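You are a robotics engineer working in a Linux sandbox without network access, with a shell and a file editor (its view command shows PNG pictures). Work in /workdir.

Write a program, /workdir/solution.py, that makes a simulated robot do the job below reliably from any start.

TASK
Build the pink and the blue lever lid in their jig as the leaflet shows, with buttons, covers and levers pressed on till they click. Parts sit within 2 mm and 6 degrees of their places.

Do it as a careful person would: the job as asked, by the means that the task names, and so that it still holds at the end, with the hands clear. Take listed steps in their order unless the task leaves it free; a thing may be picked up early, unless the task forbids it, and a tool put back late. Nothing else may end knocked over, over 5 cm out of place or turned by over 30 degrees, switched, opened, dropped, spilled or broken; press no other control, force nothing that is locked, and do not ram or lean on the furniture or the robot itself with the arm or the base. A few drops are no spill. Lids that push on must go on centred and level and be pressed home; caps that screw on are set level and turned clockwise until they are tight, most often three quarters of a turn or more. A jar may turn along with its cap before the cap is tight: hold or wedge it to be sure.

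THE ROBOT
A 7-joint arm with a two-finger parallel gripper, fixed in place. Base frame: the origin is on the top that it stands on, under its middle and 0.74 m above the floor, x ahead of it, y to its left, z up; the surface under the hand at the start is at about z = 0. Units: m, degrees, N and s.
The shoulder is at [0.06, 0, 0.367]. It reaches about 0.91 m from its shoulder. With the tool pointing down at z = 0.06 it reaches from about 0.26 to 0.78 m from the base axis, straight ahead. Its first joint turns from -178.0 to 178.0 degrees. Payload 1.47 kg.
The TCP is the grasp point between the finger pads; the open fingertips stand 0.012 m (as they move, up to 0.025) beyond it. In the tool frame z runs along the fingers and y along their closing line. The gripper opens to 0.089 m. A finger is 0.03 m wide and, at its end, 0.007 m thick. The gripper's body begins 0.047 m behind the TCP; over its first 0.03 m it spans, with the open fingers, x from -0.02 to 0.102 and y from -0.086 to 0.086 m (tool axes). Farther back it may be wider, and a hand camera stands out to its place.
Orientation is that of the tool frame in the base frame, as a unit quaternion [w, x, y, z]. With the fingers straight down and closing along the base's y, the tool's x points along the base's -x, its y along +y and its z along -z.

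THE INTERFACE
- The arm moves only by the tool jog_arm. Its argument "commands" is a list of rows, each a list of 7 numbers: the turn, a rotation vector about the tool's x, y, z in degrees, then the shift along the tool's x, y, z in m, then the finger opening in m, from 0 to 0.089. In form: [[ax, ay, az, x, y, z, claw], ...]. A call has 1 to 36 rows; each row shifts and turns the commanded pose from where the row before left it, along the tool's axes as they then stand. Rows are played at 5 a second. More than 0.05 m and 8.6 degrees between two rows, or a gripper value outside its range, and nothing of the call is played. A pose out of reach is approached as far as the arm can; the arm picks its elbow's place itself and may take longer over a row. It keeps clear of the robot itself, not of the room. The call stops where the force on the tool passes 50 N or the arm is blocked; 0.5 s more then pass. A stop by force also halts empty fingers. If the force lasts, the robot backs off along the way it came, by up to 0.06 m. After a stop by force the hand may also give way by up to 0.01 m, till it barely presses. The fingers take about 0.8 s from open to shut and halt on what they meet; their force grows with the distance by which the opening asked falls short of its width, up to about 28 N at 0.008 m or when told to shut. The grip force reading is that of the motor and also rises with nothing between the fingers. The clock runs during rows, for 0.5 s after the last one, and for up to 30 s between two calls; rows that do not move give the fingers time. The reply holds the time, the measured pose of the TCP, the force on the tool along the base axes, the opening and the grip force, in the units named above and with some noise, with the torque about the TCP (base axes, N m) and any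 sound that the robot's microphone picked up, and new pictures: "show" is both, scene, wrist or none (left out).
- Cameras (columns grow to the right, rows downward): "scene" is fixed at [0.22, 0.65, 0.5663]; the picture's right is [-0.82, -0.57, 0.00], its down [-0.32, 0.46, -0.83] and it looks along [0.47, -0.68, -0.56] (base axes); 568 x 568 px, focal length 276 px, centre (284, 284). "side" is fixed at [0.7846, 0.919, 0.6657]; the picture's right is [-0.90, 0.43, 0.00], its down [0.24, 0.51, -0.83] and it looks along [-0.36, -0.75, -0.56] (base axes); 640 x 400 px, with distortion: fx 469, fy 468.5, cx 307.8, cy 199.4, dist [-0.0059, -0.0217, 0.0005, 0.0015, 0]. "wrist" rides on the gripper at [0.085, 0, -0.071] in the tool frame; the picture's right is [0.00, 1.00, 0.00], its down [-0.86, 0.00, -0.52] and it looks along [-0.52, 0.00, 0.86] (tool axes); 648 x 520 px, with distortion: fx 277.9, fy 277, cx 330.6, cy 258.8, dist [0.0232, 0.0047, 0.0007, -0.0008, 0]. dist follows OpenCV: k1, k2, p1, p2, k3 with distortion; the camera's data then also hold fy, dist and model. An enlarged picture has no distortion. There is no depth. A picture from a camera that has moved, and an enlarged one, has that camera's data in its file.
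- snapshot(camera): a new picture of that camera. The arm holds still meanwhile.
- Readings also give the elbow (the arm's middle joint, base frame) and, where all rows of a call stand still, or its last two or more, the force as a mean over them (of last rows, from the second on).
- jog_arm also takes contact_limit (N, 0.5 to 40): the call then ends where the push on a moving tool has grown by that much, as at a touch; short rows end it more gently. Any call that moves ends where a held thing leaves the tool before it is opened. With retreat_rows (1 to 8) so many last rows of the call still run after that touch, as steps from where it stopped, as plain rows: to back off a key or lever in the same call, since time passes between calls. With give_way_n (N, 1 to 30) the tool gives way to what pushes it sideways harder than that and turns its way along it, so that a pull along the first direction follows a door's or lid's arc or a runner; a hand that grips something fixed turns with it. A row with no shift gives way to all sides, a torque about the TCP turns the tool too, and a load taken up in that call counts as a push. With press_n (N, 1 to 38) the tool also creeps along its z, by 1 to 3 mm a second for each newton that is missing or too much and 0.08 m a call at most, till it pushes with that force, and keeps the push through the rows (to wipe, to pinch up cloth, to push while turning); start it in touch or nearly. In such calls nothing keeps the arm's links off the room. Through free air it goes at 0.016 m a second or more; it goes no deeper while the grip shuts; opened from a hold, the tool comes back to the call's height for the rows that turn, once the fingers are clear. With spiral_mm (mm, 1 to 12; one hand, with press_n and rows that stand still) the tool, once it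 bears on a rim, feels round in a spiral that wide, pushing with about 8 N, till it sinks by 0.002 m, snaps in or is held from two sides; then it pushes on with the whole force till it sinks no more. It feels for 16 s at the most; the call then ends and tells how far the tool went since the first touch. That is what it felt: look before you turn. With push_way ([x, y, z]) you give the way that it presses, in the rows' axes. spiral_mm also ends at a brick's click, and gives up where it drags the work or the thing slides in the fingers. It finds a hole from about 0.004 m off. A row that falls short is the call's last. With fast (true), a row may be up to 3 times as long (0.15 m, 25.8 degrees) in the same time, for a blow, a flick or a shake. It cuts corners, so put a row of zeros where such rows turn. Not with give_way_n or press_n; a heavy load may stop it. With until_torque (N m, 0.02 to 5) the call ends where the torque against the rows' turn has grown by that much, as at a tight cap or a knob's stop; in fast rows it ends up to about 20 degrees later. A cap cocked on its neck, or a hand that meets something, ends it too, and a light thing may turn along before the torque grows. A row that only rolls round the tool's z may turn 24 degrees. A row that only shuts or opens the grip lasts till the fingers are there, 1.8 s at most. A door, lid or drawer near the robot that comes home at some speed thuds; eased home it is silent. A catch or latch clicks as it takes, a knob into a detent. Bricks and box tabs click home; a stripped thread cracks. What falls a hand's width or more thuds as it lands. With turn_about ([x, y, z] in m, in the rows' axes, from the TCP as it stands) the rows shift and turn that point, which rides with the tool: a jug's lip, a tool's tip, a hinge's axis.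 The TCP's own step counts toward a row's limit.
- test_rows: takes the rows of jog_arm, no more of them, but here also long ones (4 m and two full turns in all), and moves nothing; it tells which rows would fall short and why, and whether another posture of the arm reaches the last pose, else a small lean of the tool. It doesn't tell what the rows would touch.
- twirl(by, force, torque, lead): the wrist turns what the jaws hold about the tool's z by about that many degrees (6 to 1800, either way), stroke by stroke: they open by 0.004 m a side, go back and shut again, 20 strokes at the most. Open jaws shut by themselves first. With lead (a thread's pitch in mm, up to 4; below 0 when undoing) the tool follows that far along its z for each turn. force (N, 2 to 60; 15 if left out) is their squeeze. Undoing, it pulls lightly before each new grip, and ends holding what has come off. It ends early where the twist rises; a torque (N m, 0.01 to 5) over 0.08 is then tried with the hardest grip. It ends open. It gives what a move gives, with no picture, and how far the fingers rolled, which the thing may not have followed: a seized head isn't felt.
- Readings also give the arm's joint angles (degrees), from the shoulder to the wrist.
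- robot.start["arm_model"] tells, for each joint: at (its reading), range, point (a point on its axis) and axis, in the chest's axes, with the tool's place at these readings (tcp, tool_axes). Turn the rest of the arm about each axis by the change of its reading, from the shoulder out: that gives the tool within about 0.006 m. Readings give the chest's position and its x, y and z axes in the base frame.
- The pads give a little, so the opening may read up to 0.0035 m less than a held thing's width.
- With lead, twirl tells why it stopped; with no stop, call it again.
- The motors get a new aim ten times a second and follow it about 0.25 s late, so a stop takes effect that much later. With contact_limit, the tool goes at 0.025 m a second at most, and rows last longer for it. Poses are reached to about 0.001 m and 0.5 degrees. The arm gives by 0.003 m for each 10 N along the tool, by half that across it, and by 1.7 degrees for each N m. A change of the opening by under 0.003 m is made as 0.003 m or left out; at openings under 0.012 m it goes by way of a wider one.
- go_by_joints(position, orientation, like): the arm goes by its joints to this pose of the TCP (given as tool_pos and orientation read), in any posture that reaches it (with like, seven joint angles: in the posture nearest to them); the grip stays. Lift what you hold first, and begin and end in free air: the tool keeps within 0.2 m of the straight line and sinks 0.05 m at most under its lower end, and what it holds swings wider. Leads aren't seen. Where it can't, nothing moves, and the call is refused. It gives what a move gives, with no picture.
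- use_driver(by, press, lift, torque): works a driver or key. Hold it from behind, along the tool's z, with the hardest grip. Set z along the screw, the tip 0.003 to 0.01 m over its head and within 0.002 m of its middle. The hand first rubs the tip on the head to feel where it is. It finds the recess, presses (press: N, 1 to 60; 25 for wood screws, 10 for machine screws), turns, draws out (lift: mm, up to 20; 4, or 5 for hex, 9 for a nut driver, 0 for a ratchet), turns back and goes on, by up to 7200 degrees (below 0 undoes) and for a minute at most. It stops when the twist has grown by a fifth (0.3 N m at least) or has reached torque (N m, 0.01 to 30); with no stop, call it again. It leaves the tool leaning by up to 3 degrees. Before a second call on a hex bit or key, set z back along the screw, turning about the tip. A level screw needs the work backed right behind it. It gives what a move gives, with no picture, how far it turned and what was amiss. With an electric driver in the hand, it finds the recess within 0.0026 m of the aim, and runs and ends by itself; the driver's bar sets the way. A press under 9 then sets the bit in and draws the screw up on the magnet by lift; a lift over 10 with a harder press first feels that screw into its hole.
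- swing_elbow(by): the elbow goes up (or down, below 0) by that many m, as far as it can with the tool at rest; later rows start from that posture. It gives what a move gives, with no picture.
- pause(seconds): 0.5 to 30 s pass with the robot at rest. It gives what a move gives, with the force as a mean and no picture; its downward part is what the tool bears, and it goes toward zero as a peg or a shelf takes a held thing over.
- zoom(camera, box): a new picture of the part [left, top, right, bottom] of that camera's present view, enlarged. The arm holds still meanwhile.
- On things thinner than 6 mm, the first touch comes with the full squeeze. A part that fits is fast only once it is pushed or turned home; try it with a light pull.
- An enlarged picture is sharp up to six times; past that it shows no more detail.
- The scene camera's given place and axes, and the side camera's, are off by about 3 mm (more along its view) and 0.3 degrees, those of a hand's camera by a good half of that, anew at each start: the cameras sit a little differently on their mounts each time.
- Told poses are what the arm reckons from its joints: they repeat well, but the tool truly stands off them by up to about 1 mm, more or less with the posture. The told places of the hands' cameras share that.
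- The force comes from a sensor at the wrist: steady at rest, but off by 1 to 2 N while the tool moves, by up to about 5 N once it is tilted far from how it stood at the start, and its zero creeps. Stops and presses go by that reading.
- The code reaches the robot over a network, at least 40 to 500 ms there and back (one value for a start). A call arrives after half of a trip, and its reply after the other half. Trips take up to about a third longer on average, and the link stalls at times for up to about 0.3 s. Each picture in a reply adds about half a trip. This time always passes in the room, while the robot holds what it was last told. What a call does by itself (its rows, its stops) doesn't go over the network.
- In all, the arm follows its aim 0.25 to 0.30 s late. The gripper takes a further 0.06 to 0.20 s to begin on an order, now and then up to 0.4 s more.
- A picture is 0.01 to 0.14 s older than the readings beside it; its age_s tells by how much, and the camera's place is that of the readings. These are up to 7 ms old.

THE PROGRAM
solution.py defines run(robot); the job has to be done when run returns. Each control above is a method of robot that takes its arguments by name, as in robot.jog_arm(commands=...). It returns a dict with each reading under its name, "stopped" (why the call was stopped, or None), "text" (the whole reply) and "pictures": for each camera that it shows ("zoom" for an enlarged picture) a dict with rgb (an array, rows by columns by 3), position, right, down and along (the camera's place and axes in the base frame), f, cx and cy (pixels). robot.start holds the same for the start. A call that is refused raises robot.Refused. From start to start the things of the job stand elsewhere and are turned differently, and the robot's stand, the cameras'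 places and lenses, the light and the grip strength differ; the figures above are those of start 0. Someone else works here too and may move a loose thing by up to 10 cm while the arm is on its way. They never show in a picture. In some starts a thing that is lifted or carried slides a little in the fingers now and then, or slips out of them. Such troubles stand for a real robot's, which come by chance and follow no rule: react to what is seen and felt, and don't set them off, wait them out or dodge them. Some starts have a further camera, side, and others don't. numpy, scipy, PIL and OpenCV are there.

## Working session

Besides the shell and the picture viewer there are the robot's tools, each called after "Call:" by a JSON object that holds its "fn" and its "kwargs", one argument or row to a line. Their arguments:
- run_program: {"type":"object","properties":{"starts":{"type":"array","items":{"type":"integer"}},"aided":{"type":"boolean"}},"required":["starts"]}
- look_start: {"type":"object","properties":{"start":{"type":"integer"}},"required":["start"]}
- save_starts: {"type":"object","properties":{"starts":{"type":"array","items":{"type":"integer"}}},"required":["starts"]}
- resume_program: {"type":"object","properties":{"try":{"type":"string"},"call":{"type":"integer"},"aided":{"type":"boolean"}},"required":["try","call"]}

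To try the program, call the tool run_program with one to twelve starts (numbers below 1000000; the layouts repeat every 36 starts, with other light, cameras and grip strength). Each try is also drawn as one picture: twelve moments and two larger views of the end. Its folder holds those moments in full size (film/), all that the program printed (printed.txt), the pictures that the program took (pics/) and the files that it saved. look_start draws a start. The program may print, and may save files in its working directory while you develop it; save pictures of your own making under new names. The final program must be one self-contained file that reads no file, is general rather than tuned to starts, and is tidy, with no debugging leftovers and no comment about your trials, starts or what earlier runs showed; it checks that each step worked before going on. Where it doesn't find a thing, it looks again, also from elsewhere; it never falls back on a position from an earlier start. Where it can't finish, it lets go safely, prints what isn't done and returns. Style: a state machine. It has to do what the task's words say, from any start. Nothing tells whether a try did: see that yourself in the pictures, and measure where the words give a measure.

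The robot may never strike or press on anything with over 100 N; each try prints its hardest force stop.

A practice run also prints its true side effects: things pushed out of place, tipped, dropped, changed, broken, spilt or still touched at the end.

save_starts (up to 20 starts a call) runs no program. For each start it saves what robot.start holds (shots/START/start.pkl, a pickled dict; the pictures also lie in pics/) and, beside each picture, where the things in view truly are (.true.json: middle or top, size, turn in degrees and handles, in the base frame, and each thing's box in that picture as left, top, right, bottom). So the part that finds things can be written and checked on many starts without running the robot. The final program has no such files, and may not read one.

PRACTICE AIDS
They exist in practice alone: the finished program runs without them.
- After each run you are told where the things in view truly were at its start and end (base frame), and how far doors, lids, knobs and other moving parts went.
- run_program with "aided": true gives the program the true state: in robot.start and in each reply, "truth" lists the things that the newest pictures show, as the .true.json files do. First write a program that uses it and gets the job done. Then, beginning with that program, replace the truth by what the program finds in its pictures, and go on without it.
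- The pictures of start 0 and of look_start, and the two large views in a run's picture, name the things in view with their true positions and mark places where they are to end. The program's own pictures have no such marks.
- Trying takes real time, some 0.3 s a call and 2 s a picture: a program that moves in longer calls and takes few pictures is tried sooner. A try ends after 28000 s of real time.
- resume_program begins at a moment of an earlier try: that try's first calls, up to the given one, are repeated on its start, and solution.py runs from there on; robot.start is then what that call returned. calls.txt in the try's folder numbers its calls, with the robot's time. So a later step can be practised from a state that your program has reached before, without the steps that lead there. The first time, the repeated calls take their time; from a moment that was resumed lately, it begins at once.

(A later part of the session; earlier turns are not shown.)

```bash
cd /workdir/dev; cat src/h_holding.py src/g_scouting.py
```

```text
# ----------------------------------------------------------------- holding

# Where the pads take a part, its width there, how far the fingertips reach below that point, and the closing lines,
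# all in the part's axes. A part is built in with its first grip; the others are for moving it or turning it over.
# A grip is of no use for turning a part over that is more askew in the hand than the limit.
Grip = namedtuple("Grip", "centre width reach lines cost limit", defaults=[180])
ALL_ROUND = range(0, 360, 10)
RADII = compass(ALL_ROUND)
GRIPS = {"valve": [Grip(34 * Z, 7, 10, RADII, 0), Grip(41 * Z, 7, 5, RADII, 8), Grip(1.6 * Z, 35, 3, RADII, 12)],
         "seal": [Grip(7.5 * Z, 14, 3, RADII, 0, 135), Grip(1.5 * Z, 34, 3, RADII, 8, 135)],
         "stopper": [Grip(18 * Z, 51, 6, RADII, 0)],
         "spring": [Grip(10 * Z, 12.5, 4, RADII, 0)],
         "button": [Grip(5.5 * Z, 14, 3, RADII, 0)],
         "cover": [Grip(15 * Z, 60, 5, RADII[abs(RADII[:, 1]) > 0.7], 0)],
         "lever": [Grip(4.6 * Z - 27 * X, 17.8, 2.2, (Y, -Y), 0, 100), Grip(2 * Z + 8.3 * X, 3.2, 0.5, (Z, -Z), 0),
                   Grip(2 * Z + 8.3 * X, 14, 2, (Y, -Y), 9, 100), Grip(2 * Z, 65.8, 5, (X, -X), 14)]}
HOVER = 60

# The hand's pose on the part, the part's pose in the hand, and the opening with which the fingers come down.
Hold = namedtuple("Hold", "pose held grip opening cost")


def hand_turn(heading, lean, roll=0):
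    """The hand pointing down with its closing line along the heading; a lean above zero lifts the camera."""
    return turned(Z, heading + 90) @ turned(X, 180 + roll) @ turned(Y, lean)


def hand_at(point, heading, lean, gap, reach):
    """The pose in which the pads meet at the point, with their lowest corner so far below it."""
    sine, cosine = np.sin(np.radians(abs(lean))), np.cos(np.radians(lean))
    inset = min(15, reach / 2 / sine) if lean else 15
    pad = (np.sign(lean) * (inset - 15), 0, fingertip(gap) - (reach - inset * sine) / cosine)
    return frame(point) @ hand_turn(heading, lean) @ frame(np.negative(pad))


def askew(held):
    """By how much a part's axis is off that of the hand."""
    return 180 - tilt_of(held)


def is_roomy(pose):
    """Whether the wrist is far enough from the shoulder for small moves to all sides."""
    return norm(moved(pose, WRIST) - SHOULDER) > 232


class Planner:
    """Chooses how to take parts and how to put them down."""
    LEANS = (0, 14, -14, 28, -28, 40, 50, 56)

    def __init__(self, pilot):
        self.pilot, self.room = pilot, pilot.room

    def wrist_effort(self, pose):
        """The cost of turning the hand from where it is to this pose, and of coming near the end of its spin."""
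        spin, aim = spin_of(pose), self.pilot.arm.aim
        return abs(spin - spin_of(aim)) / 90 + abs(pose[2, 0] - aim[2, 0]) + max(0, abs(spin) - 120) / 40

    def rough_holds(self, part, shunned, skew):
        """The ways to take the part, heeding nothing else in the room. The skew gives those between the usual ones."""
        lies = [part.pose]
        if part.name == "spring" and tilt_of(part.pose) > 45:  # either of its ends may become its top
            lies.append(part.pose @ frame(2 * SPRING.middle, 180 * X))
        for grip, lie in product(GRIPS[part.name], lies):
            centre = moved(lie, grip.centre)
            for axis in grip.lines @ (lie @ turned(Z, skew * (len(grip.lines) > 2)))[:3, :3].T:
                if abs(axis[2]) > (0.13 if KINDS[part.name].is_round else 0.55):
                    continue
                levelled = frame(centre, swing(axis, unit(axis * (1, 1, 0)))) @ frame(-centre) @ lie
                for lean, (spare, rise) in product(np.minimum(self.LEANS + skew * np.sign(self.LEANS), 57), ((14, 0), (7, 0), (7, 2))):
                    pose = hand_at(centre + Z * rise, heading_of(axis), lean, grip.width, min(grip.reach, centre[2] - 2))
                    if norm(moved(pose, WRIST) - SHOULDER) > 722:
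                        continue
                    held = inverse(pose) @ levelled
                    cost = (0.1 * abs(lean) + 0.2 * askew(held) + (14 - spare) / 3 + rise + self.wrist_effort(pose)
                            + grip.cost + 25 * (askew(held) > grip.limit) + 14 * sum(agree(pose, bad, 25, 25) for bad in shunned))
                    yield Hold(pose, held, grip, grip.width + spare, cost)

    def clearance(self, hold, part, but):
        """The least clearance of the hand on its way down to the part."""
        pads = moved(inverse(hold.held), hand_balls(round(hold.opening))[:, :3])
        fingers = moved(inverse(hold.held), hand_balls(round(hold.grip.width) + 3)[:, :3])
        if min(part.shape.distance(pads).min(), part.shape.distance(fingers).min()) < 0.3:
            return -1
        but = [part, self.room.table, *but]
        least = self.pilot.hand_clearance(hold.pose, hold.grip.width, but)
        for back in (0, 20, 40, HOVER):
            if least > 0:
                least = min(least, self.pilot.hand_clearance(backed(hold.pose, back), hold.opening, but))
        return least

    def holds(self, part, shunned=(), but=()):
        """The free holds within the arm's reach, the best first. A tight fit adds to a hold's cost."""
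        for skew in (0, 5, -2.5, 2.5):
            rough, waiting = sorted(self.rough_holds(part, shunned, skew), key=lambda hold: -hold.cost), []
            while rough or waiting:
                if waiting and not (rough and rough[-1].cost < waiting[-1].cost):
                    hold = waiting.pop()
                    if self.pilot.reaches(hold.pose, backed(hold.pose, HOVER)):
                        yield hold
                else:
                    hold = rough.pop()
                    clearance = self.clearance(hold, part, but)
                    if clearance > 0:
                        waiting.append(hold._replace(cost=hold.cost + max(0, 6 - clearance)))
                        waiting.sort(key=lambda hold: -hold.cost)

    def placing(self, name, held, seat):
        """The part's pose, turned about its axis if it is round, in which the hand can bring it to its seat, or None."""
        gap = GRIPS[name][0].width + 7
        seats = [seat @ turned(Z, spin) for spin in (ALL_ROUND if KINDS[name].is_round else [0])]
        for seat in sorted(seats, key=lambda seat: self.wrist_effort(seat @ inverse(held))):
            poses = [raised(seat @ inverse(held), by) for by in (1, 25, 55)]
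            if (all(is_roomy(pose) and self.pilot.hand_clearance(pose, gap) > 0 for pose in poses)
                    and self.pilot.reaches(*poses)):
                return seat
        return None

    def plan(self, part, seat, shunned, keen):
        """A hold, and whether it lets the part go straight to its seat; else it has to be set down and taken anew.

        When keen, an awkward hold that leads to the seat is preferred to setting the part down.
        """
        best, tried = None, []
        for hold in self.holds(part, shunned):
            best = best or hold
            if seat is None or hold.cost > best.cost + (16 if keen else 7):
                break
            if hold.grip is GRIPS[part.name][0] and askew(hold.held) < (36 if keen else 20):
                key = hold.held[:3, 2] if KINDS[part.name].is_round else hold.held[:3, :3]
                if not any(np.allclose(key, old, atol=0.02) for old in tried):
                    tried.append(key)
                    if self.placing(part.name, hold.held, seat) is not None:
                        return hold, True
        return best, False

    def pressing(self, part, point):
        """The pose in which the shut fingers touch this point of the part from above."""
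        headings = ALL_ROUND if KINDS[part.name].is_round else heading_of(part.pose[:3, 0]) + np.array([0, 180])
        for lean in (0, 8, 16, 24):
            poses = [hand_at(moved(part.pose, point), heading, sign * lean, 0, 0) for heading in headings for sign in (1, -1)]
            for pose in sorted(poses, key=self.wrist_effort):
                if is_roomy(pose) and self.pilot.reaches(pose, raised(pose, 35)):
                    return pose
        raise NoWay("the hand cannot get at it to press it")

    def blocker(self, part):
        """A loose part without which this one could be taken, or None."""
        near = [thing for thing in self.room.loose if thing is not part and thing.name in GRIPS
                and norm(thing.middle - part.middle) < 150]
        near.sort(key=lambda thing: norm(thing.middle - part.middle))
        return next((thing for thing in near if next(self.holds(part, but=[thing]), None)), None)

    def resting(self, load, opening, spots, seat):
        """The pose in which to set the load down: if it may be, so that it can go straight to its seat from there."""
        poses = []
        for pose in islice(self.restings(load, opening, spots), 24):
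            put = replace(load, pose=pose @ load.pose)
            if seat is None or tilt_of(put.pose) > 20:
                return pose
            put.pose = lying(put.shape, KINDS[put.name].lies[0], heading_of(put.pose[:3, 0]), put.middle)
            if self.plan(put, seat, (), True)[1]:
                return pose
            poses.append(pose)
        if not poses:
            raise Trouble("there is no room to set it down")
        return poses[0]

    def restings(self, load, opening, spots):
        """Poses that stand the load on a free spot, as upright as the hand can turn it.

        A load that is held by its faces is stood on its edge, so far tipped that it comes to lie the right way up.
        """
        upright = np.degrees(np.arctan2(load.pose[0, 2], -load.pose[2, 2]))
        lean, roll = np.clip(upright, -50 if upright < -85 else -33, 55), 0
        if abs(load.pose[1, 2]) > 0.7:
            lean, roll = np.degrees(np.arctan(load.pose[2, 0] / load.pose[0, 0])), -40 * np.sign(load.pose[1, 2])
        spots, balls = spots[abs(norm(spots - PIVOT, axis=1) - 450) < 150], hand_balls(round(opening))
        used = []
        for spot in sorted(spots, key=lambda spot: norm(spot - place_of(self.pilot.arm.aim))):
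            ball = np.array([[*(spot + 10 * Z), load.shape.radius + 40]])
            if all(norm(spot - old) > 70 for old in used) and self.room.clearance(ball, [self.room.table]) > 0:
                used.append(spot)
                for spin in sorted((-90, 90, -45, 45), key=lambda spin: (-abs(spin), abs(spin - spin_of(self.pilot.arm.aim)))):
                    turn = hand_turn(heading_of(spot - PIVOT) + spin - 90, lean, roll)
                    low = min(moved(turn, load.corners)[:, 2].min(), (moved(turn, balls[:, :3])[:, 2] - balls[:, 3]).min() - 1)
                    pose = frame((spot - moved(turn, load.middle)) * (1, 1, 0) - Z * low) @ turn
                    if (all(self.pilot.hand_clearance(backed(pose, back), opening, [self.room.table]) > 8 for back in (0, HOVER))
                            and self.pilot.reaches(pose, backed(pose, HOVER))):
                        yield pose
# ---------------------------------------------------------------- scouting

Outlook = namedtuple("Outlook", "pose window shown")
SURE = 0.5  # the weight from which a sighting is trusted


class Scout:
    """Looks over the bench and keeps the room's list of loose things up to date."""
    WINDOWS = {300: (168, 20, 492, 280), 210: (116, 2, 544, 345)}  # by the hand's height

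    def __init__(self, pilot, eye, leaflet):
        self.pilot, self.room, self.eye, self.leaflet = pilot, pilot.room, eye, leaflet
        self.kinds = [JIG_KIND]
        grid = moved(leaflet.pose, np.array(list(product(range(-570, 571, 30), range(-70, 621, 30), [0]))))
        free = (LEAFLET.distance(moved(inverse(leaflet.pose), grid)) > 12) & (STAND.distance(grid + 85 * Z) > 0)
        self.spots = grid[free & (norm(grid - PIVOT, axis=1) < 850)]
        self.outlooks = list(self.find_outlooks())

    def find_outlooks(self):
        azimuths = heading_of(self.spots.mean(0) - PIVOT) + np.arange(-105, 106, 15)
        for azimuth, radius, height, spin in product(azimuths, (230, 300, 380, 470, 560, 650), self.WINDOWS,
                                                     (0, -80, 80, -150, 150)):
            pose, window = from_polar(azimuth, radius, height, 0, 0, spin), self.WINDOWS[height]
            view = self.eye.preview(pose)
            pixels = view.project(self.spots)
            shown = ((pixels > np.add(window[:2], 14)) & (pixels < (window[2] - 14, min(window[3] - 14, 290)))).all(1)
            if shown.any() and self.pilot.hand_clearance(pose, OPEN) > 12:
                shown[shown] = view.shows(self.spots[shown] + 4 * Z, self.room.screens())
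                yield Outlook(pose, window, shown)

    def search(self, found=None, focus=None):
        """Looks from one outlook after another, first round the focus, till found() holds, and tells whether it does.

        With nothing to be found, it looks till it has covered the bench.
        """
        weights = np.ones(len(self.spots))
        if focus is not None:
            weights = 0.03 + np.exp(-norm((self.spots - focus)[:, :2], axis=1) / 90)
        outlooks, pictures, checked = list(self.outlooks), 0, []
        while outlooks and pictures < 24:
            here = polar(self.pilot.arm.aim)
            efforts = 1 + abs(np.array([polar(outlook.pose) for outlook in outlooks]) - here) @ [0.01, 0, 0, 0, 0, 0.001]
            gains = np.array([weights[outlook.shown].sum() for outlook in outlooks])
            if found() if found else gains.max() < 20:
                break
            outlook = outlooks.pop((gains / efforts).argmax())
            if not self.pilot.try_travel(outlook.pose, OPEN):
                continue
            pictures += 1
            _, doubts = self.register(self.eye.take(outlook.window))
            weights[outlook.shown] *= 0.02
            for doubt in doubts[:3]:
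                known = any(thing.stands_over(doubt) and thing.weight > SURE for thing in self.room.loose)
                if not (known or found and found()) and sum(norm(doubt - place) < 25 for place in checked) < 2:
                    checked.append(doubt)
                    self.register(self.eye.look_round(doubt, 40 + max(kind.shape.radius for kind in self.kinds)))
        return found and found()

    def visit(self, part):
        """Goes to a near outlook that shows as much as may be of the part against the bench."""
        def drawback(pose):
            view = self.eye.preview(pose)
            behind = moved(inverse(self.leaflet.pose), view.on_level(view.project(points), 0))
            shown = view.shows(points, self.room.screens()) & (BENCH.distance(behind) < 0)
            return norm(view.eye - part.middle) - 600 * shown.mean()
        points = moved(part.pose, part.shape.bounds.corners) + 8 * CUBE * (1, 1, 0)
        near = norm(self.spots - part.middle, axis=1).argsort()[:4]
        poses = [outlook.pose for outlook in self.outlooks if outlook.shown[near].any()]
        if not any(self.pilot.try_travel(pose, OPEN) for pose in sorted(poses, key=drawback)):
            self.room.loose.remove(part)
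            raise NoWay("there is no place to look at it from")

    def register(self, view):
        """Takes in what the view shows; gives the things seen and the doubtful places."""
        found = fit(LEAFLET, self.leaflet.pose, [view], (4, 4, 0, 0, 0, 0.8), self.room.screens(self.leaflet))
        if found.seen * view.bench_scale > 500 and found.support > 0.5:
            self.leaflet.pose, self.leaflet.margin = found.pose, 2
        screens = self.room.screens()
        clear = bench_pixels(view, screens, self.leaflet.pose)
        things, doubts = sightings(view, self.kinds, screens, clear)
        known = [old for old in self.room.loose if not self.is_gone(old, view, clear)]
        fresh = []
        for thing in things:
            same = [old for old in known if (old.name == "rest") == (thing.name == "rest")
                    and (old.stands_over(thing.middle) or thing.stands_over(old.middle))]
            if thing.name == "cover" and tilt_of(thing.pose) < 40:
                thing.pose = pointed(thing, view)
            if thing.name == "lever":
                thing.tints = [tint_of(view, thing), *(tint for old in same for tint in old.tints)]
            if all(thing.weight > 0.7 * old.weight for old in same):
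                known = [old for old in known if old not in same]
                fresh.append(thing)
        self.room.loose = known + fresh
        note('  seen', *(f'{t.name} {t.colour} {show(t.pose)} {t.info} w{t.weight:.1f}{"" if t in fresh else " (old)"};' for t in things), 'doubts', *(d[:2].round() for d in doubts))  #dbg
        return things, doubts

    def examine(self, part):
        """The part as a close look from here shows it, or None."""
        self.room.loose.remove(part)
        view = self.eye.look_round(part.middle, part.shape.radius + 38)
        things = [thing for thing in self.register(view)[0] if thing in self.room.loose
                  and (thing.name, thing.colour) == (part.name, part.colour)]
        found = min(things, key=lambda thing: norm(thing.middle - part.middle), default=None) or self.follow(part, view)
        if found:
            found.examined, found.weight = True, max(found.weight, 1)
            found.tints += part.tints * found.stands_over(part.middle)
            if found.name == "lever" or found.rivals:
                self.look_again(found, view)
        return found

    def follow(self, part, view):
        """The part where its edges show near its last place, though its colour does not; or None."""
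        if any(thing.stands_over(part.middle) for thing in self.room.loose):
            return None
        found = fit(part.shape, part.pose, [view], (2, 2, 0, 0, 0, 3), self.room.screens())
        note('  follow', show(found.pose), '%.2f' % found.support)  #dbg
        if found.support < 0.35:
            return None
        self.room.loose.append(replace(part, pose=found.pose, tints=[], rivals=[]))
        return self.room.loose[-1]

    def look_again(self, part, view):
        """Settles with a second view, from the side, how a part lies."""
        start, is_lever = self.pilot.arm.aim, part.name == "lever"
        across = unit(np.cross(part.pose[:3, 0], Z)) if is_lever else start[:3, 1]
        poses = [frame(across * side + Z * rise) @ start for rise in (10, 40) for side in (70, -70, 45, -45)]
        if any(self.pilot.hand_clearance(pose, self.pilot.arm.gap) > 10 and self.eye.preview(pose).frames(part.corners).all()
               and self.pilot.try_travel(pose) for pose in poses):
            views = [view, self.eye.look_round(part.middle, part.shape.radius + 25)]
            part.pose = (fit_lever if is_lever else fit_lie)(part, views, self.room.screens())
            self.pilot.travel(start)

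    @staticmethod
    def is_gone(thing, view, clear):
        """Whether the view shows bare bench where the thing was."""
        if not view.frames(thing.corners).all():
            return False
        pixels = view.silhouette([thing])
        return clear[pixels].mean() > 0.7 and view.covered[pixels & clear].mean() < 0.15
```

```bash
cd /workdir/dev; cat src/b_things.py src/e_finding.py
```

```text
def label_marks(x):
    corners = [(x - 25, 39, 12.2), (x + 25, 39, 12.2), (x + 25, 53, 12.2), (x - 25, 53, 12.2)]
    return strokes(zip(corners, np.roll(corners, 1, 0)), 3)


def nest_pieces(x):
    return [Round(36, 11, 26, x=x), Round(26.2, 20, 60, x=x, cut=True), Round(26.2, 24.5, 26, 27.7, x=x, cut=True),
            Round(18.2, 12, 60, x=x, cut=True), Round(18.2, 19, 20, 19.2, x=x, cut=True)]


JIG = Shape([box((-99, 99), (-44, 54), (0, 12)), box((-123, 123), (-12, 12), (0, 4)), *nest_pieces(55), *nest_pieces(-55)], 3,
            np.vstack([label_marks(55), label_marks(-55)]))

VALVE = Shape([Round(17.5, 0, 3.3), Round(3.5, 3.3, 45), Round(3.5, 45, 46, 2.5)])
SEAL = Shape([Round(17, 0, 3), Round(7, 3, 11), Round(3.9, 0, 11, cut=True)])
STOPPER = Shape([Round(21.5, 0, 4, 25.5), Round(25.5, 4, 23), Round(25.5, 23, 24, 24.5), Round(22.4, 13.3, 60, cut=True),
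                 Round(3.9, 0, 13.3, cut=True), Round(12.5, 0, 9, cut=True)], 2)
BUTTON = Shape([Round(7, 0, 10), Round(7, 10, 11, 2), Round(3.8, 0, 8, cut=True)], 1)
COVER = Shape([Round(30, 0, 26.8), Prism([(14.4, -7.6), (29, -7.6), (33.9, 0), (29, 7.6), (14.4, 7.6)], 18, 26.8),
               Round(30, 0, 18), box((-29, 14.4), (-7.6, 7.6), (18, 26.8), cut=True),
               box((-31, -28), (-7.6, 7.6), (18, 28), cut=True), Round(9, 15, 18, cut=True),
               Round(26, 0, 15, cut=True)], 2)
SLOT_ENDS = Shape([box((-40, 40), (-7, 7), (17, 28)), box((-12, 12), (-8, 8), (16, 29), cut=True)])
LEVER = Shape([box((-12.5, 33), (-7, 7), (0.4, 3.6)), box((29.2, 33), (-7, 7), (-5, 0.4)),
               Prism([(-12.5, -8.9), (-12.5, 8.9), (-28.4, 8.9), (-31.5, 7.6), (-32.8, 4.5), (-32.8, -4.5),
                      (-31.5, -7.6), (-28.4, -8.9)], 0.7, 8.5)])
SPRING = Shape([Round(5.8, 0, 15.7), Round(4.7, 0, 15.7, cut=True)], 0.8)
REST = Shape([box((-24.7, 24.7), (-15.5, 15.5), (0, 4)), box((-24.7, 24.7), (-4.7, 4.7), (4, 17.5))], 2)
LEAFLET = Shape([Prism([(-56, 264), (92, 0), (95, 0), (-54, 266)], -210, 210, frame(turn=np.full(3, 120 / np.sqrt(3)))),
                 box((-210, 210), (-97, 93), (0, 2))], 10)
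WALLS = Shape([box((-900, 900), (-300, -105), (0, 1200)), box((-900, -650), (-105, 1200), (0, 1200)),
               box((650, 900), (-105, 1200), (0, 1200))])
BENCH = box((-620, 620), (-85, 660), (-10, 10))
TABLE = Shape([box((-1500, 1500), (-1500, 1500), (-100, 0))])
POLE = Shape([Round(32, 100, 1000)], 10)
STAND = Shape([box((-138, 139), (-131, 217), (69, 103)), Round(110, 0, 69), Round(63, 103, 290, x=60),
               Round(100, 290, 440, x=60)], 10)


@dataclass(eq=False)
class Kind:
    """A kind of thing: its colours, and the turns from upright in which it can lie on the bench."""
    name: str
    shape: Shape
    colours: tuple
    lies: tuple = ((0, 0, 0),)
    is_round: bool = True


KINDS = {kind.name: kind for kind in (
    Kind("valve", VALVE, ("pale",), ((0, 0, 0), (0, 108, 0))),
    Kind("seal", SEAL, ("orange",), ((0, 0, 0), (0, 180, 0))),
    Kind("stopper", STOPPER, ("pink", "blue"), ((0, 0, 0), (0, 90, 0), (0, 180, 0))),
    Kind("spring", SPRING, ("wire",), ((0, 0, 0), (0, 90, 0))),
    Kind("button", BUTTON, ("red",), ((0, 0, 0), (0, 90, 0), (0, 180, 0))),
    Kind("cover", COVER, ("pink", "blue"), ((0, 0, 0), (0, -90, 0), (0, 180, 0)), False),
    Kind("lever", LEVER, ("pale",), ((0, -5, 0), (90, 0, 0), (-90, 0, 0), (179.7, 0, -10)), False),
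    Kind("rest", REST, ("black",), is_round=False))}
JIG_KIND = Kind("jig", JIG, ("grey",), is_round=False)


@dataclass(eq=False)
class Thing:
    """Something in the room. The margin is the distance to keep from it, the weight how well it was seen.

    Its rivals are other ways to lie that fit the picture nearly as well.
    """
    name: str
    shape: Shape
    pose: np.ndarray
    margin: float = 1.5
    colour: str = ""
    weight: float = 0
    examined: bool = False
    tints: list = field(default_factory=list)
    rivals: list = field(default_factory=list)

    @property
    def middle(self):
        return moved(self.pose, self.shape.middle)

    @property
    def corners(self):
        return moved(self.pose, self.shape.corners)

    def stands_over(self, point):
        footprint = cv2.convexHull(np.float32(self.corners[:, :2]))
        return cv2.pointPolygonTest(footprint, (float(point[0]), float(point[1])), True) > -3


def fingertip(gap):
    """How far the fingertips stand beyond the TCP at this opening."""
    return 12 + 55 * (np.sqrt(1 - (0.6448 - (89 - gap) / 110) ** 2) - 0.7644)


def hand_boxes(gap):
    """The hand as ranges of x, y and z in the tool's axes: first the two blades, then the rest."""
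    half, tip = gap / 2, fingertip(gap)
    fingers = [((-x, x), sorted((side * (half + inner), side * (half + outer))), (tip - back, tip - front))
               for x, inner, outer, front, back in ((15, 0, 7, 0, 42), (9, 7, 12.5, 14, 42), (15, 3, 17, 42, 56),
                                                    (17, 3, 32, 55, 72))
               for side in (1, -1)]
    reach = 50 + 0.41 * gap
    return fingers + [((-21, 21), (-reach, reach), (-80, -47)), ((-38, 38), (-55, 55), (-150, -80)),
                      ((62, 104), (-22, 22), (-102, -52)), ((38, 80), (-15, 15), (-150, -95)),
                      ((-78, -38), (-28, 28), (-155, -85))]


@lru_cache(None)
def hand_shape(gap):
    return Shape([box(*ranges) for ranges in hand_boxes(gap)[:9]], 5)


@lru_cache(None)
def hand_balls(gap):
    """Rows of (x, y, z, radius) that cover the hand's surface."""
    rows = []
    for number, ranges in enumerate(hand_boxes(gap)):
        step, radius = (5, 0) if number < 4 else (9, 1.5) if number < 8 else (18, 4)
        grid = np.array(list(product(*(np.linspace(a, b, int(np.ceil((b - a) / step)) + 1) for a, b in ranges))))
        skin = grid[box(*ranges).distance(grid) > -0.01]
        rows.append(np.c_[skin, np.full(len(skin), radius)])
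    return np.vstack(rows)
# ----------------------------------------------------------------- finding

def find_leaflet(views):
    """Tries every place and heading for a sheet that is brighter than what lies round it."""
    up = unit(np.array([0, -149, 266]))
    corners = [Y * 95 + X * x + up * s for x, s in ((-210, 0), (210, 0), (210, 305), (-210, 305))]
    border = strokes(zip(corners, np.roll(corners, -1, 0)), 50)
    outward = 16 * np.cross(border[:, 3:], np.cross(X, up))
    grid = np.array(list(product(range(-300, 900, 20), range(-800, 800, 20), [0])))
    places = grid[abs(norm(grid - PIVOT, axis=1) - 580) < 280]
    headings = np.arange(0, 360, 5)
    scores = np.zeros((len(headings), len(places)))
    for view in views:
        bright = cv2.blur(cv2.morphologyEx(view.rgb.min(-1), cv2.MORPH_CLOSE, np.ones((3, 3))), (3, 3)) / np.float32(80)
        for row, heading in zip(scores, headings):
            facing = (view.eye - places) @ compass(heading + 90) > 0
            probes = places[facing, None] + moved(turned(Z, heading), border[:, :3] + [outward, -outward])[:, None]
            if facing.any():
                outer, inner = (cv2.remap(bright, view.project(side).astype(np.float32), None, cv2.INTER_LINEAR,
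                                          borderValue=np.nan) for side in probes)
                row[facing] += np.nan_to_num(np.clip(inner - outer, -1, 1)).mean(1)
    row, column = np.unravel_index(scores.argmax(), scores.shape)
    away = (PIVOT - places[column]) @ compass(headings[row] + 90) < 0
    pose = frame(places[column], Z * (headings[row] + 180 * away))
    return fit(LEAFLET, pose, views, (12, 12, 0, 0, 0, 3))


def lying(shape, turn, heading, place):
    """The pose in which the shape, turned so, lies on the bench with its middle over the place."""
    pose = turned(Z, heading) @ frame(turn=turn)
    return frame([*(place - moved(pose, shape.middle))[:2], -moved(pose, shape.corners)[:, 2].min()]) @ pose


Match = namedtuple("Match", "pose area share shown")


class Patch:
    """The part of a view round one spot that is not bench top, at about a pixel to the millimetre."""

    def __init__(self, view, spot, clear, size):
        self.view = view
        rows, columns = np.nonzero(spot)
        self.place = view.on_level(np.array([columns.mean(), rows.mean()]), 8)
        self.zoom = min(1, 1.3 / view.scale(self.place), 200 / size / view.scale(self.place))
        self.unit = self.zoom * view.scale(self.place)
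        rim = size * view.scale(self.place)
        self.corner = np.array([columns.min(), rows.min()]) - rim
        self.size = np.int32((np.array([np.ptp(columns), np.ptp(rows)]) + 2 * rim) * self.zoom)
        self.clear, self.spot = self.cut(clear), self.cut(spot)
        self.covered = self.cut(view.covered) * self.clear

    def cut(self, picture):
        shift = np.c_[np.eye(2), -self.corner] * self.zoom
        return cv2.warpAffine(cv2.blur(np.float32(picture), (round(1 / self.zoom),) * 2), shift, tuple(self.size))

    def evidence(self, colour):
        """Above zero where a pixel speaks for a thing of this colour, below where it speaks against one."""
        return self.covered * (1.2 * self.cut(self.view.colours[colour]) + 0.8) - self.clear

    def match(self, shape, pose, evidence, slide=True):
        """The pose slid to where its silhouette gathers most evidence."""
        outlines = [(outline - self.corner) * self.zoom for outline in self.view.outlines(shape, pose)]
        low, high = np.floor(np.vstack(outlines).min(0)), np.ceil(np.vstack(outlines).max(0))
        if (high - low >= self.size - 1).any():
            return Match(pose, 0, 0, 0)
        mask = np.float32(painted([outline - low for outline in outlines], np.int32(high - low + 1)))
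        sums = cv2.matchTemplate(evidence, mask, cv2.TM_CCORR)
        if slide:
            sums *= cv2.matchTemplate(self.spot, mask, cv2.TM_CCORR) > 0.3 * min(mask.sum(), self.spot.sum())
            x, y = cv2.minMaxLoc(sums)[3]
            middle = moved(pose, shape.middle)
            pose = frame(self.view.on_level(self.view.project(middle) + ((x, y) - low) / self.zoom, middle[2]) - middle) @ pose
        else:
            x, y = np.int32(low.clip(0, np.array(sums.shape[::-1]) - 1))
        shown = (self.clear[y:y + mask.shape[0], x:x + mask.shape[1]] * mask).sum() / mask.sum()
        return Match(pose, sums[y, x] / self.unit ** 2, sums[y, x] / mask.sum() / max(shown, 0.5), shown)

    def guesses(self, kind):
        """For each way in which a kind can lie: its colour, the evidence for it and its matches, the best first."""
        colour = max(kind.colours, key=lambda name: (self.evidence(name) * self.spot).sum())
        evidence = self.evidence(colour)
        if (evidence.clip(0) * self.spot).sum() < 0.12 * (kind.shape.radius * self.unit) ** 2:
            return
        for turn in kind.lies:
            level = max(np.abs(turn)) in (0, 180)
            count = 1 if kind.is_round and level else 12 if kind.shape.radius < 12 else 36 if kind.name != "jig" else 72
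            matches = [self.match(kind.shape, lying(kind.shape, turn, heading, self.place), evidence)
                       for heading in np.arange(count) * 360 / count]
            yield colour, evidence, sorted(matches, key=lambda match: -match.area)


def support_of(shape, pose, view, screens, blur, zone=None):
    """The share of the shape's visible edges, or of those in a zone, that have an edge of the picture within the blur."""
    points, normals = sight_lines(view, shape, pose, screens)
    if zone:
        inside = zone.distance(moved(inverse(pose), points)) < 0
        points, normals = points[inside], normals[inside]
    if len(points) < 5:
        return 0
    scale = view.scale(points)
    offsets, weights = view.edges_near(view.project(points), normals, 3 * blur * np.median(scale))
    return (weights * np.exp(-0.5 * (offsets / scale[:, None] / blur) ** 2)).max(1).mean()


def pointed(cover, view):
    """A cover's pose, or that pose turned by half: whichever has pointer and open end where the view shows them."""
    return max((cover.pose, cover.pose @ turned(Z, 180)), key=lambda pose: support_of(COVER, pose, view, (), 0.8, SLOT_ENDS))


def explain(patch, kinds, screens):
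    """The thing that accounts best for the patch, or None."""
    view, ranked = patch.view, [(0, None)]
    guesses = [(kind, *guess) for kind in kinds for guess in patch.guesses(kind)]
    most = max([1, *(matches[0].area for *_, matches in guesses if matches[0].share > 0.3)])
    for kind, colour, evidence, matches in guesses:
        least = max(0.75 * most, 0.8 * matches[0].area, 1)
        poses = [match.pose for match in matches if match.area > least and match.share > 0.3]
        poses.sort(key=lambda pose: -support_of(kind.shape, pose, view, screens, 1.2))
        for pose in poses[:1 if kind.is_round else 3]:
            turn = 0 if len(matches) == 1 else 8 if kind.shape.radius < 100 else 3
            loose = kind.name == "lever"
            found = fit(kind.shape, pose, [view], (1.5, 1.5, 5 * loose, 2 * loose, 6 * loose, turn), screens,
                        axes=turned(Z, heading_of(pose[:3, 0])))
            match = patch.match(kind.shape, found.pose, evidence, slide=False)
            if match.share > 0.35 and found.support > 0.15:
                weight = min(view.scale(patch.place), 4) * match.shown ** 3
                merit = match.area / most + found.support + 0.12 * (tilt_of(found.pose) < 40)
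                ranked.append((merit, Thing(kind.name, kind.shape, found.pose, colour=colour, weight=weight)))
                ranked[-1][1].info = (round(match.area), round(float(match.share), 2), round(float(match.shown), 2), round(float(found.support), 2))  #dbg
    top, best = max(ranked, key=lambda pair: pair[0])
    for merit, thing in ranked[1:]:
        if thing.name == best.name and abs(tilt_of(thing.pose) - tilt_of(best.pose)) > 45 and merit > top - 0.3:
            best.rivals.append(thing.pose)
    return best


def bench_pixels(view, screens, bench):
    """The pixels that look at the bench top past the screens."""
    pixels = np.stack(np.meshgrid(*map(np.arange, view.size)), -1)
    on_bench = BENCH.distance(moved(inverse(bench), view.on_level(pixels, 0))) < 0
    hidden = cv2.dilate(np.uint8(view.silhouette([*view.screens, *screens], 1.5)), disc(1.5 * view.bench_scale))
    return on_bench & (hidden == 0)


def sightings(view, kinds, screens, clear):
    """The things of these kinds that lie in the clear pixels, and the places of doubtful spots."""
    scale = view.bench_scale
    left = cv2.morphologyEx(np.uint8((view.covered > 0.5) & clear), cv2.MORPH_CLOSE, disc(scale))
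    radii = [kind.shape.radius for kind in kinds]
    things, doubts = [], []
    while True:
        left = cv2.morphologyEx(left, cv2.MORPH_OPEN, disc(1.3 * scale))
        count, labels, stats, _ = cv2.connectedComponentsWithStats(left)
        if count < 2 or stats[1:, 4].max() < (0.8 * min(radii) * scale) ** 2:
            return things, doubts
        spot = labels == 1 + stats[1:, 4].argmax()
        patch = Patch(view, spot, clear, 1.5 * max(radii))
        thing = explain(patch, kinds, [*screens, *things])
        taken = view.silhouette([thing], 1) if thing else spot
        if not (taken & spot).any():
            thing, taken = None, spot
        if thing and view.frames(thing.corners).mean() > 0.9:
            things.append(thing)
        else:
            doubts.append(thing.middle if thing else patch.place)
        clear = clear & ~taken
        left[taken] = 0


def fit_held(part, view, hand, pivot):
    """Where a held part is: as it was taken, or else slid down between the fingers."""
    axes, turn = turned(Z, heading_of(hand[:3, 1]) - 90), 0.7 * (not KINDS[part.name].is_round)
    found = fit(part.shape, part.pose, [view], (0.3, 0.4, 1, 0.5, 2, turn), axes=axes, pivot=pivot)
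    for drop in (3, 8, 13, 18):
        if found.support < 0.42:
            slid = fit(part.shape, raised(part.pose, -drop), [view], (0.4, 0.4, 2.5, 0.5, 5, turn), axes=axes, pivot=pivot)
            found = slid if slid.support > found.support + 0.07 else found
    return found


def fit_lie(part, views, screens):
    """How a part lies: as it seemed to or like one of its rivals, whichever both views bear out."""
    fits = [fit(part.shape, pose, views, (1.5, 1.5, 0, 0, 0, 8), screens) for pose in (part.pose, *part.rivals)]
    note('  lies', *(f'{show(f.pose)} {f.support:.2f};' for f in fits))  #dbg
    return max(fits, key=lambda found: found.support).pose


def fit_lever(lever, views, screens):
    """How a lever lies: on any of its faces, flat on the bench or else propped up on something."""
    heading, ray = heading_of(lever.pose[:3, 0]), views[0].eye - lever.middle
    ranked = []
    for turn, rise in product(KINDS["lever"].lies, (0, 6, 13)):
        height = moved(lying(LEVER, turn, 0, 0 * Z), LEVER.middle)[2] + rise
        pose = raised(lying(LEVER, turn, heading, lever.middle + ray / ray[2] * (height - lever.middle[2])), rise)
        spread = (3, 3, 3, 6, 8, 3) if rise else (3, 3, 0.4, 0.5, 0.5, 3)
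        found = fit(LEVER, pose, views, spread, screens, axes=turned(Z, heading))
        sunk = max(0, -1.5 - moved(found.pose, LEVER.corners)[:, 2].min())
        ranked.append((found.support + 0.04 * (not rise) - 0.05 * sunk, found.pose))
    note('  stereo', *(f'{show(p)} {s:.2f};' for s, p in sorted(ranked, key=lambda pair: -pair[0])[:1]), np.round([100 * s for s, p in ranked]))  #dbg
    return max(ranked, key=lambda pair: pair[0])[1]


def label_contrast(jig, views):
    """By how much the label at the jig's +x is redder than the other one."""
    lines = [moved(jig, spaced((x - 23, 46, 12), (x + 23, 46, 12), 2)) for x in (55, -55)]
    pink, blue = (np.median([cv2.remap(view.tones[..., 0], np.float32([view.project(line)]), None, cv2.INTER_LINEAR)
                             for view in views]) for line in lines)
    return pink - blue


def tint_of(view, thing):
    """How bright and creamy a pale thing looks against the bench."""
    _, bright, blue = np.median(view.contrasts[view.silhouette([thing])], 0)
    return bright - 10 * blue
```

```bash
cd /workdir/dev; cat src/d_arm.py src/f_moving.py
```

```text
# --------------------------------------------------------------------- arm

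PIVOT = 60 * X
SHOULDER = PIVOT + 367 * Z
WRIST = -247 * Z  # in the tool's axes
OPEN = 89


def polar(pose):
    """A hand pose as azimuth, radius, height, two leans and spin; at no spin the camera is outermost."""
    offset = place_of(pose) - PIVOT
    local = turned(Z, -heading_of(offset)) @ pose
    lean = swing(-Z, local[:3, 2])
    spin = heading_of((frame(turn=-lean) @ local)[:3, 0])
    return np.array([heading_of(offset), norm(offset[:2]), offset[2], lean[0], lean[1], spin])


def spin_of(pose):
    """The spin of a hand whose closing line is level."""
    return wrapped(heading_of(pose[:3, 1]) + 90 - heading_of(place_of(pose) - PIVOT))


def from_polar(azimuth, radius, height, roll, pitch, spin):
    return (frame(PIVOT + compass(azimuth) * radius + Z * height, Z * azimuth) @ frame(turn=(roll, pitch, 0))
            @ turned(Z, spin) @ turned(X, 180))


def sweep(start, goal, step=36):
    """The poses of an arc round the robot, close enough together for rows of a move."""
    first, last = polar(start), polar(goal)
    change = last - first
    length = norm([np.radians(change[0]) * max(first[1], last[1]), change[1], change[2]])
    angle = abs(change[0] + change[5]) + norm(change[3:5]) + abs(change[0]) * np.radians(norm(last[3:5]) + norm(change[3:5]))
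    count = int(max(1, np.ceil(length / step), np.ceil(angle / 8)))
    return [from_polar(*first + change * (k + 1) / count) for k in range(count)]


def line(start, goal, step=36):
    """The poses of a straight move."""
    change = inverse(start) @ goal
    shift, turn = place_of(change), turn_of(change)
    count = int(max(1, np.ceil(norm(shift) / step), np.ceil(norm(turn) / 8)))
    return [start @ frame(shift * (k + 1) / count, turn * (k + 1) / count) for k in range(count)]


def between(*stops):
    """The postures of straight moves by the joints from stop to stop."""
    return [joints for first, last in zip(stops, stops[1:])
            for joints in np.linspace(first, last, 2 + int((abs(last - first) * [4, 4, 3, 3, 2, 2, 1]).max() / 8))]


def raised(pose, by):
    return frame(Z * by) @ pose


def backed(pose, by):
    return pose @ frame(-Z * by)


def agree(first, second, shift, turn):
    change = inverse(first) @ second
    return norm(place_of(change)) < shift and norm(turn_of(change)) < turn


class Chain:
    """The arm's joints, from the model that the robot gives of itself."""

    def __init__(self, start, tool):
        model, chest = start["arm_model"], np.array(start["chest axes"])
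        self.zero, self.tool = np.array(model["at"]), tool
        self.low, self.high = np.array(model["range"]).T + [[6], [-6]]
        self.low[3], self.high[3] = 36, self.high[3] + 4  # the elbow may fold nearly shut, but not stretch out
        self.points = (np.array(model["point"]) @ chest + start["chest position"]) * 1000
        self.axes = unit(np.array(model["axis"]) @ chest)

    def forward(self, joints):
        """The tool's pose, and each joint's place and axis."""
        pose, points, axes = SAME, [], []
        for point, axis, angle in zip(self.points, self.axes, joints - self.zero):
            points.append(moved(pose, point))
            axes.append(pose[:3, :3] @ axis)
            step = turned(axis, angle)
            step[:3, 3] = point - step[:3, :3] @ point
            pose = pose @ step
        return pose @ self.tool, np.array(points), np.array(axes)

    def solve(self, goal, joints, rounds, ease=np.ones(7), slack=0):
        """The posture near this one that reaches the goal within the joints' ranges, or None."""
        for _ in range(rounds):
            pose, points, axes = self.forward(joints)
            twist = cv2.Rodrigues(goal[:3, :3] @ pose[:3, :3].T)[0].ravel()
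            error = np.r_[place_of(goal) - place_of(pose), 200 * twist]
            if norm(error) < 0.5:
                return joints if ((joints > self.low - slack) & (joints < self.high + slack)).all() else None
            effect = np.c_[np.cross(axes, place_of(pose) - points), 200 * axes].T * ease
            step = ease * np.degrees(effect.T @ np.linalg.solve(effect @ effect.T + 30 * np.eye(6), error))
            joints = joints + step / max(1, abs(step).max() / 20)
        return None

    def plain(self, goal):
        """The posture for a goal that keeps the elbow upright, or None."""
        azimuth, radius, *_, spin = polar(goal)
        guess = np.array([azimuth, radius / 10 - 15, 0, 200 - radius / 5, 0, radius / 12, -spin])
        return self.solve(goal, guess, 25, np.array([1, 1, 0.3, 1, 1, 1, 1]))

    def follow(self, poses, joints):
        """The postures in which the arm would pass the poses, or None."""
        postures, slack = [], np.maximum(joints - self.high, self.low - joints).clip(0) + 1
        for pose in poses:
            joints = self.solve(pose, joints, 8, slack=slack)
            if joints is None:
                return None
            postures.append(joints)
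        return postures

    def crossings(self, first, last):
        """Rows of postures that lead from one to another: straight by the joints, or with the hand kept to an arc."""
        yield np.linspace(first, last, 2 + int(abs(last - first)[0] / 70))
        arc = np.linspace(polar(self.forward(first)[0]), polar(self.forward(last)[0]), 5)
        stops = [self.solve(from_polar(*place), guess, 25) for place, guess in zip(arc, np.linspace(first, last, 5))]
        if all(stop is not None for stop in stops):
            yield stops

    def balls(self, joints):
        """Rows of (x, y, z, radius) that cover the arm from the upper arm to the wrist."""
        tool, points, axes = self.forward(joints)
        wrist = moved(tool, WRIST)
        links = ((points[1], points[2], 60), (points[3], points[5], 66), (points[5], wrist, 58),
                 (wrist, moved(tool, -160 * Z), 48), (points[3] - 45 * axes[3], points[3] + 45 * axes[3], 58))
        return np.vstack([np.c_[np.linspace(a, b, 6), np.full(6, radius)] for a, b, radius in links])


class Arm:
    """The robot's controls in millimetres. The aim is the pose that the robot was last told."""

    def __init__(self, robot):
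        self.robot = robot
        self.clicks = 0
        self.read(robot.start)
        self.aim, self.claw = self.pose, min(self.gap, OPEN)
        self.chain = Chain(robot.start, self.pose)

    def read(self, reply):
        turn = Rotation.from_quat(np.roll(reply["orientation"], -1)).as_rotvec(degrees=True)
        self.pose = frame(np.array(reply["tool_pos"]) * 1000, turn)
        self.joints = np.array(reply["joint angles"], float)
        self.gap = reply["finger_gap"] * 1000
        self.force = np.array(reply.get("mean force", reply["wrist_force"]), float)
        self.stopped = reply["stopped"]
        self.clicks += any(sound in str(reply.get("heard", "")) for sound in ("snap", "click"))
        trace(self, reply)  #dbg

    def play(self, poses, claw=None, **options):
        """Goes through the poses; False if the robot stopped on the way."""
        self.claw = self.claw if claw is None else claw
        for first in range(0, len(poses), 36):
            path = [self.aim, *poses[first:first + 36]]
            steps = [inverse(a) @ b for a, b in zip(path, path[1:])]
            rows = [[*turn_of(step).tolist(), *(place_of(step) / 1000).tolist(), self.claw / 1000] for step in steps]
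            self.read(self.robot.jog_arm(commands=rows, **options))
            self.aim = path[-1]
            if self.stopped:
                self.aim = self.pose.copy()
                if "contact_limit" in options:
                    way = unit(place_of(path[-1]) - place_of(path[0]))
                    self.aim = frame(way * (way @ (place_of(self.pose) - place_of(path[0])))) @ path[0]
                return False
        return True

    def go(self, goal, step=36, **options):
        """A straight move through free air, after which aim and pose have to agree."""
        arrived = self.play(line(self.aim, goal, step), **options)
        self.trim()
        return arrived

    def trim(self):
        """Draws the aim toward the pose, so that small errors in keeping track of it die away."""
        error = inverse(self.aim) @ self.pose
        share = 1 if norm(place_of(error)) > 2.5 else 0.12
        self.aim = self.aim @ frame(share * place_of(error), share * turn_of(error))

    def feel(self, goal, limit, step=3):
        """A slow straight move, slowest toward its end, that stops at a touch; True if it touched."""
        poses = [self.aim, *line(self.aim, goal, step)]
        near = max(0, len(poses) - 1 - round(6 / step))
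        return not self.play(poses[1:near + 1] + line(poses[near], goal, step / 2), contact_limit=limit)

    def centre(self, goal, within, point=(0, 0, 0)):
        """Overdrives the aim sideways till this point of the hand, whose joints stick a little, stands as at the goal."""
        for _ in range(4):
            error = (moved(goal, point) - moved(self.pose, point)) * (1, 1, 0)
            if norm(error) > within:
                self.play([frame(0.7 * error) @ self.aim])

    def rub(self, depth, radius):
        """Bears down and goes round a small circle, so that what is held slips off a rim."""
        low = raised(self.aim, -depth)
        self.play([low, *(frame(radius * way) @ low for way in compass(np.arange(0, 361, 45))), low])

    def grip(self, claw):
        self.play([self.aim], claw)

    def rest(self):
        self.read(self.robot.pause(seconds=0.5))

    def take_posture(self, joints):
        """Goes straight by the joints; where the robot declines that, the hand takes the same way by rows."""
        goal = self.chain.forward(joints)[0]
        turn = np.roll(Rotation.from_matrix(goal[:3, :3]).as_quat(), 1)
        try:
            self.read(self.robot.go_by_joints(position=(place_of(goal) / 1000).tolist(), orientation=turn.tolist(),
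                                              like=joints.tolist()))
        except self.robot.Refused:
            note('REFUSED', joints)  #dbg
            stops = [self.aim, *(self.chain.forward(posture)[0] for posture in between(self.joints, joints)[1:])]
            return self.play([pose for a, b in zip(stops, stops[1:]) for pose in line(a, b)])
        self.aim = self.pose if self.stopped else goal
        return not self.stopped
# ------------------------------------------------------------------ moving

class Trouble(Exception):
    """A step did not go as it should."""


class NoWay(Trouble):
    """There is no free way to a pose; nothing has moved."""


class Room:
    """The things that are known to be there: those that stay, and those that lie loose on the bench."""

    def __init__(self):
        self.table = Thing("table", TABLE, SAME, 0)
        self.stand = Thing("stand", STAND, SAME, 4)
        self.fixed = [self.table, self.stand, Thing("pole", POLE, frame((-100, 163, 0)), 5)]
        self.loose = []

    def named(self, name):
        return [thing for thing in self.loose if thing.name == name]

    def screens(self, *but):
        return [thing for thing in self.fixed if thing not in but and thing.name not in ("table", "walls")]

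    def clearance(self, balls, but=()):
        """How far the balls are from the things, beyond their margins; 40 at most."""
        points, radii = balls[:, :3], balls[:, 3]
        middle = points.mean(0)
        reach = (norm(points - middle, axis=1) + radii).max()
        least = 40
        for thing in self.fixed + self.loose:
            limit = thing.shape.radius + thing.margin + least
            if thing not in but and norm(thing.middle - middle) < limit + reach:
                local = moved(inverse(thing.pose), points)
                near = thing.shape.bounds.distance(local) - radii < thing.margin + least
                if near.any():
                    least = min(least, (thing.shape.distance(local[near]) - radii[near]).min() - thing.margin)
        return least


class Pilot:
    """Plans and makes the moves that keep clear of the room. The load is a thing whose pose is that in the hand."""
    TOP = 330

    def __init__(self, arm, room):
        self.arm, self.room = arm, room
        self.load = None

    def hand_clearance(self, pose, gap, but=(), load=None):
        balls = hand_balls(round(gap))
        if load:
            balls = np.vstack([balls, np.c_[load.corners, np.zeros(len(load.shape.corners))]])
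        return self.room.clearance(np.c_[moved(pose, balls[:, :3]), balls[:, 3]], but)

    def arm_clearance(self, joints):
        return self.room.clearance(self.arm.chain.balls(joints), [self.room.stand])

    def reaches(self, *poses):
        postures = (self.arm.chain.plain(pose) for pose in poses)
        return all(joints is not None and abs(joints[6]) < 162 and self.arm_clearance(joints) > 3 for joints in postures)

    def passable(self, postures, gap, berth):
        """Whether the way is free; toward its ends the hand may come closer to things than the berth."""
        least = min(0, self.arm_clearance(postures[0]) - 3)
        if any(self.arm_clearance(joints) < least for joints in postures):
            return False
        poses = [self.arm.chain.forward(joints)[0] for joints in postures]
        gone = np.r_[0, np.cumsum(norm(np.diff(place_of(np.array(poses)), axis=0), axis=1))]
        first, last = (self.hand_clearance(pose, gap, load=self.load) - 1.5 for pose in (poses[0], poses[-1]))
        needs = np.minimum(berth, np.minimum(first + 0.1 * gone, last + 0.1 * (gone[-1] - gone)))
        return all(self.hand_clearance(pose, gap, load=self.load) >= need for pose, need in zip(poses, needs))

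    def route(self, goal, gap):
        """The lowest way to the goal, as poses that lead up, postures that lead across and poses that lead down."""
        chain, aim = self.arm.chain, self.arm.aim
        ends = polar(aim), polar(goal)
        if (abs(ends[1] - ends[0]) < [10, 120, 120, 20, 20, 45]).all():
            postures = chain.follow([aim, *line(aim, goal, 12)], self.arm.joints)
            if postures and self.passable(postures, gap, 12):
                return line(aim, goal), [], []
        level = max(ends[0][2], ends[1][2], 75)
        heights = [*sorted({min(level + rise, max(level, self.TOP)) for rise in (0, 30, 70, 130, 330)}), 150]
        rings = (0, 999), (300, 580), (390, 400), (280, 290)
        for berth, height, (near, far), upright in product((12, 2), heights, rings, (False, True)):
            first, last = (from_polar(azimuth, np.clip(radius, near, far), height, *np.array(lean) * (not upright), spin)
                           for azimuth, radius, _, *lean, spin in ends)
            up = chain.follow([aim, *sweep(aim, first, 18)], self.arm.joints)
            posture = chain.plain(last) if up else None
            down = posture is not None and chain.follow(sweep(last, goal, 18), posture)
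            for stops in chain.crossings(up[-1], posture) if down else ():
                if self.passable(up + between(*stops) + down, gap, berth):
                    return sweep(aim, first), stops[1:], sweep(last, goal)
        raise NoWay("there is no free way for the arm")

    def travel(self, goal, claw=None):
        """Goes to the goal, with the fingers at this opening."""
        arm = self.arm
        up, across, down = self.route(goal, max(arm.gap, claw or 0))
        up = [] if claw in (None, arm.claw) and agree(arm.aim, up[-1], 1, 1) else up
        arrived = arm.play(up, claw) and all(arm.take_posture(joints) for joints in across)
        if not (arrived and (agree(arm.aim, goal, 1, 1) or arm.play(down))):
            raise Trouble(f"the arm {arm.stopped}")
        arm.trim()

    def try_travel(self, goal, claw=None):
        """Goes to the goal if there is a way, and tells whether there was."""
        try:
            if not self.reaches(goal):
                return False
            self.travel(goal, claw)
        except NoWay:
            return False
        return True


class Eye:
    """The hand's camera."""

    def __init__(self, robot, arm):
        self.robot, self.arm = robot, arm
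        self.plain = View(robot.start["pictures"]["wrist"])
        self.mount = inverse(arm.pose) @ self.plain.pose

    def preview(self, pose):
        """The plain view's geometry with the hand in this pose."""
        self.plain.pose = pose @ self.mount
        return self.plain

    def take(self, window):
        """An enlarged picture of the window, taken at rest."""
        self.arm.rest()
        picture = self.robot.zoom(camera="wrist", box=[int(side) for side in window])["pictures"]["zoom"]
        hand = Thing("hand", hand_shape(round(self.arm.gap)), self.arm.pose)
        view = View(picture, self.arm.pose @ self.mount, [hand])
        keep(view, self.arm)  #dbg
        return view

    def look(self, points):
        """A picture that just holds the points."""
        plain = self.preview(self.arm.pose)
        pixels = plain.project(points.reshape(-1, 3))
        size = plain.size * np.clip((np.ptp(pixels, axis=0) / plain.size).max(), 1 / 6, 0.98)
        corner = np.clip((pixels.min(0) + pixels.max(0) - size) / 2, 1, plain.size - size - 1)
        return self.take([*corner, *(corner + size)])

    def look_round(self, place, radius):
        return self.look(place + radius * compass(np.arange(0, 360, 30)))
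```

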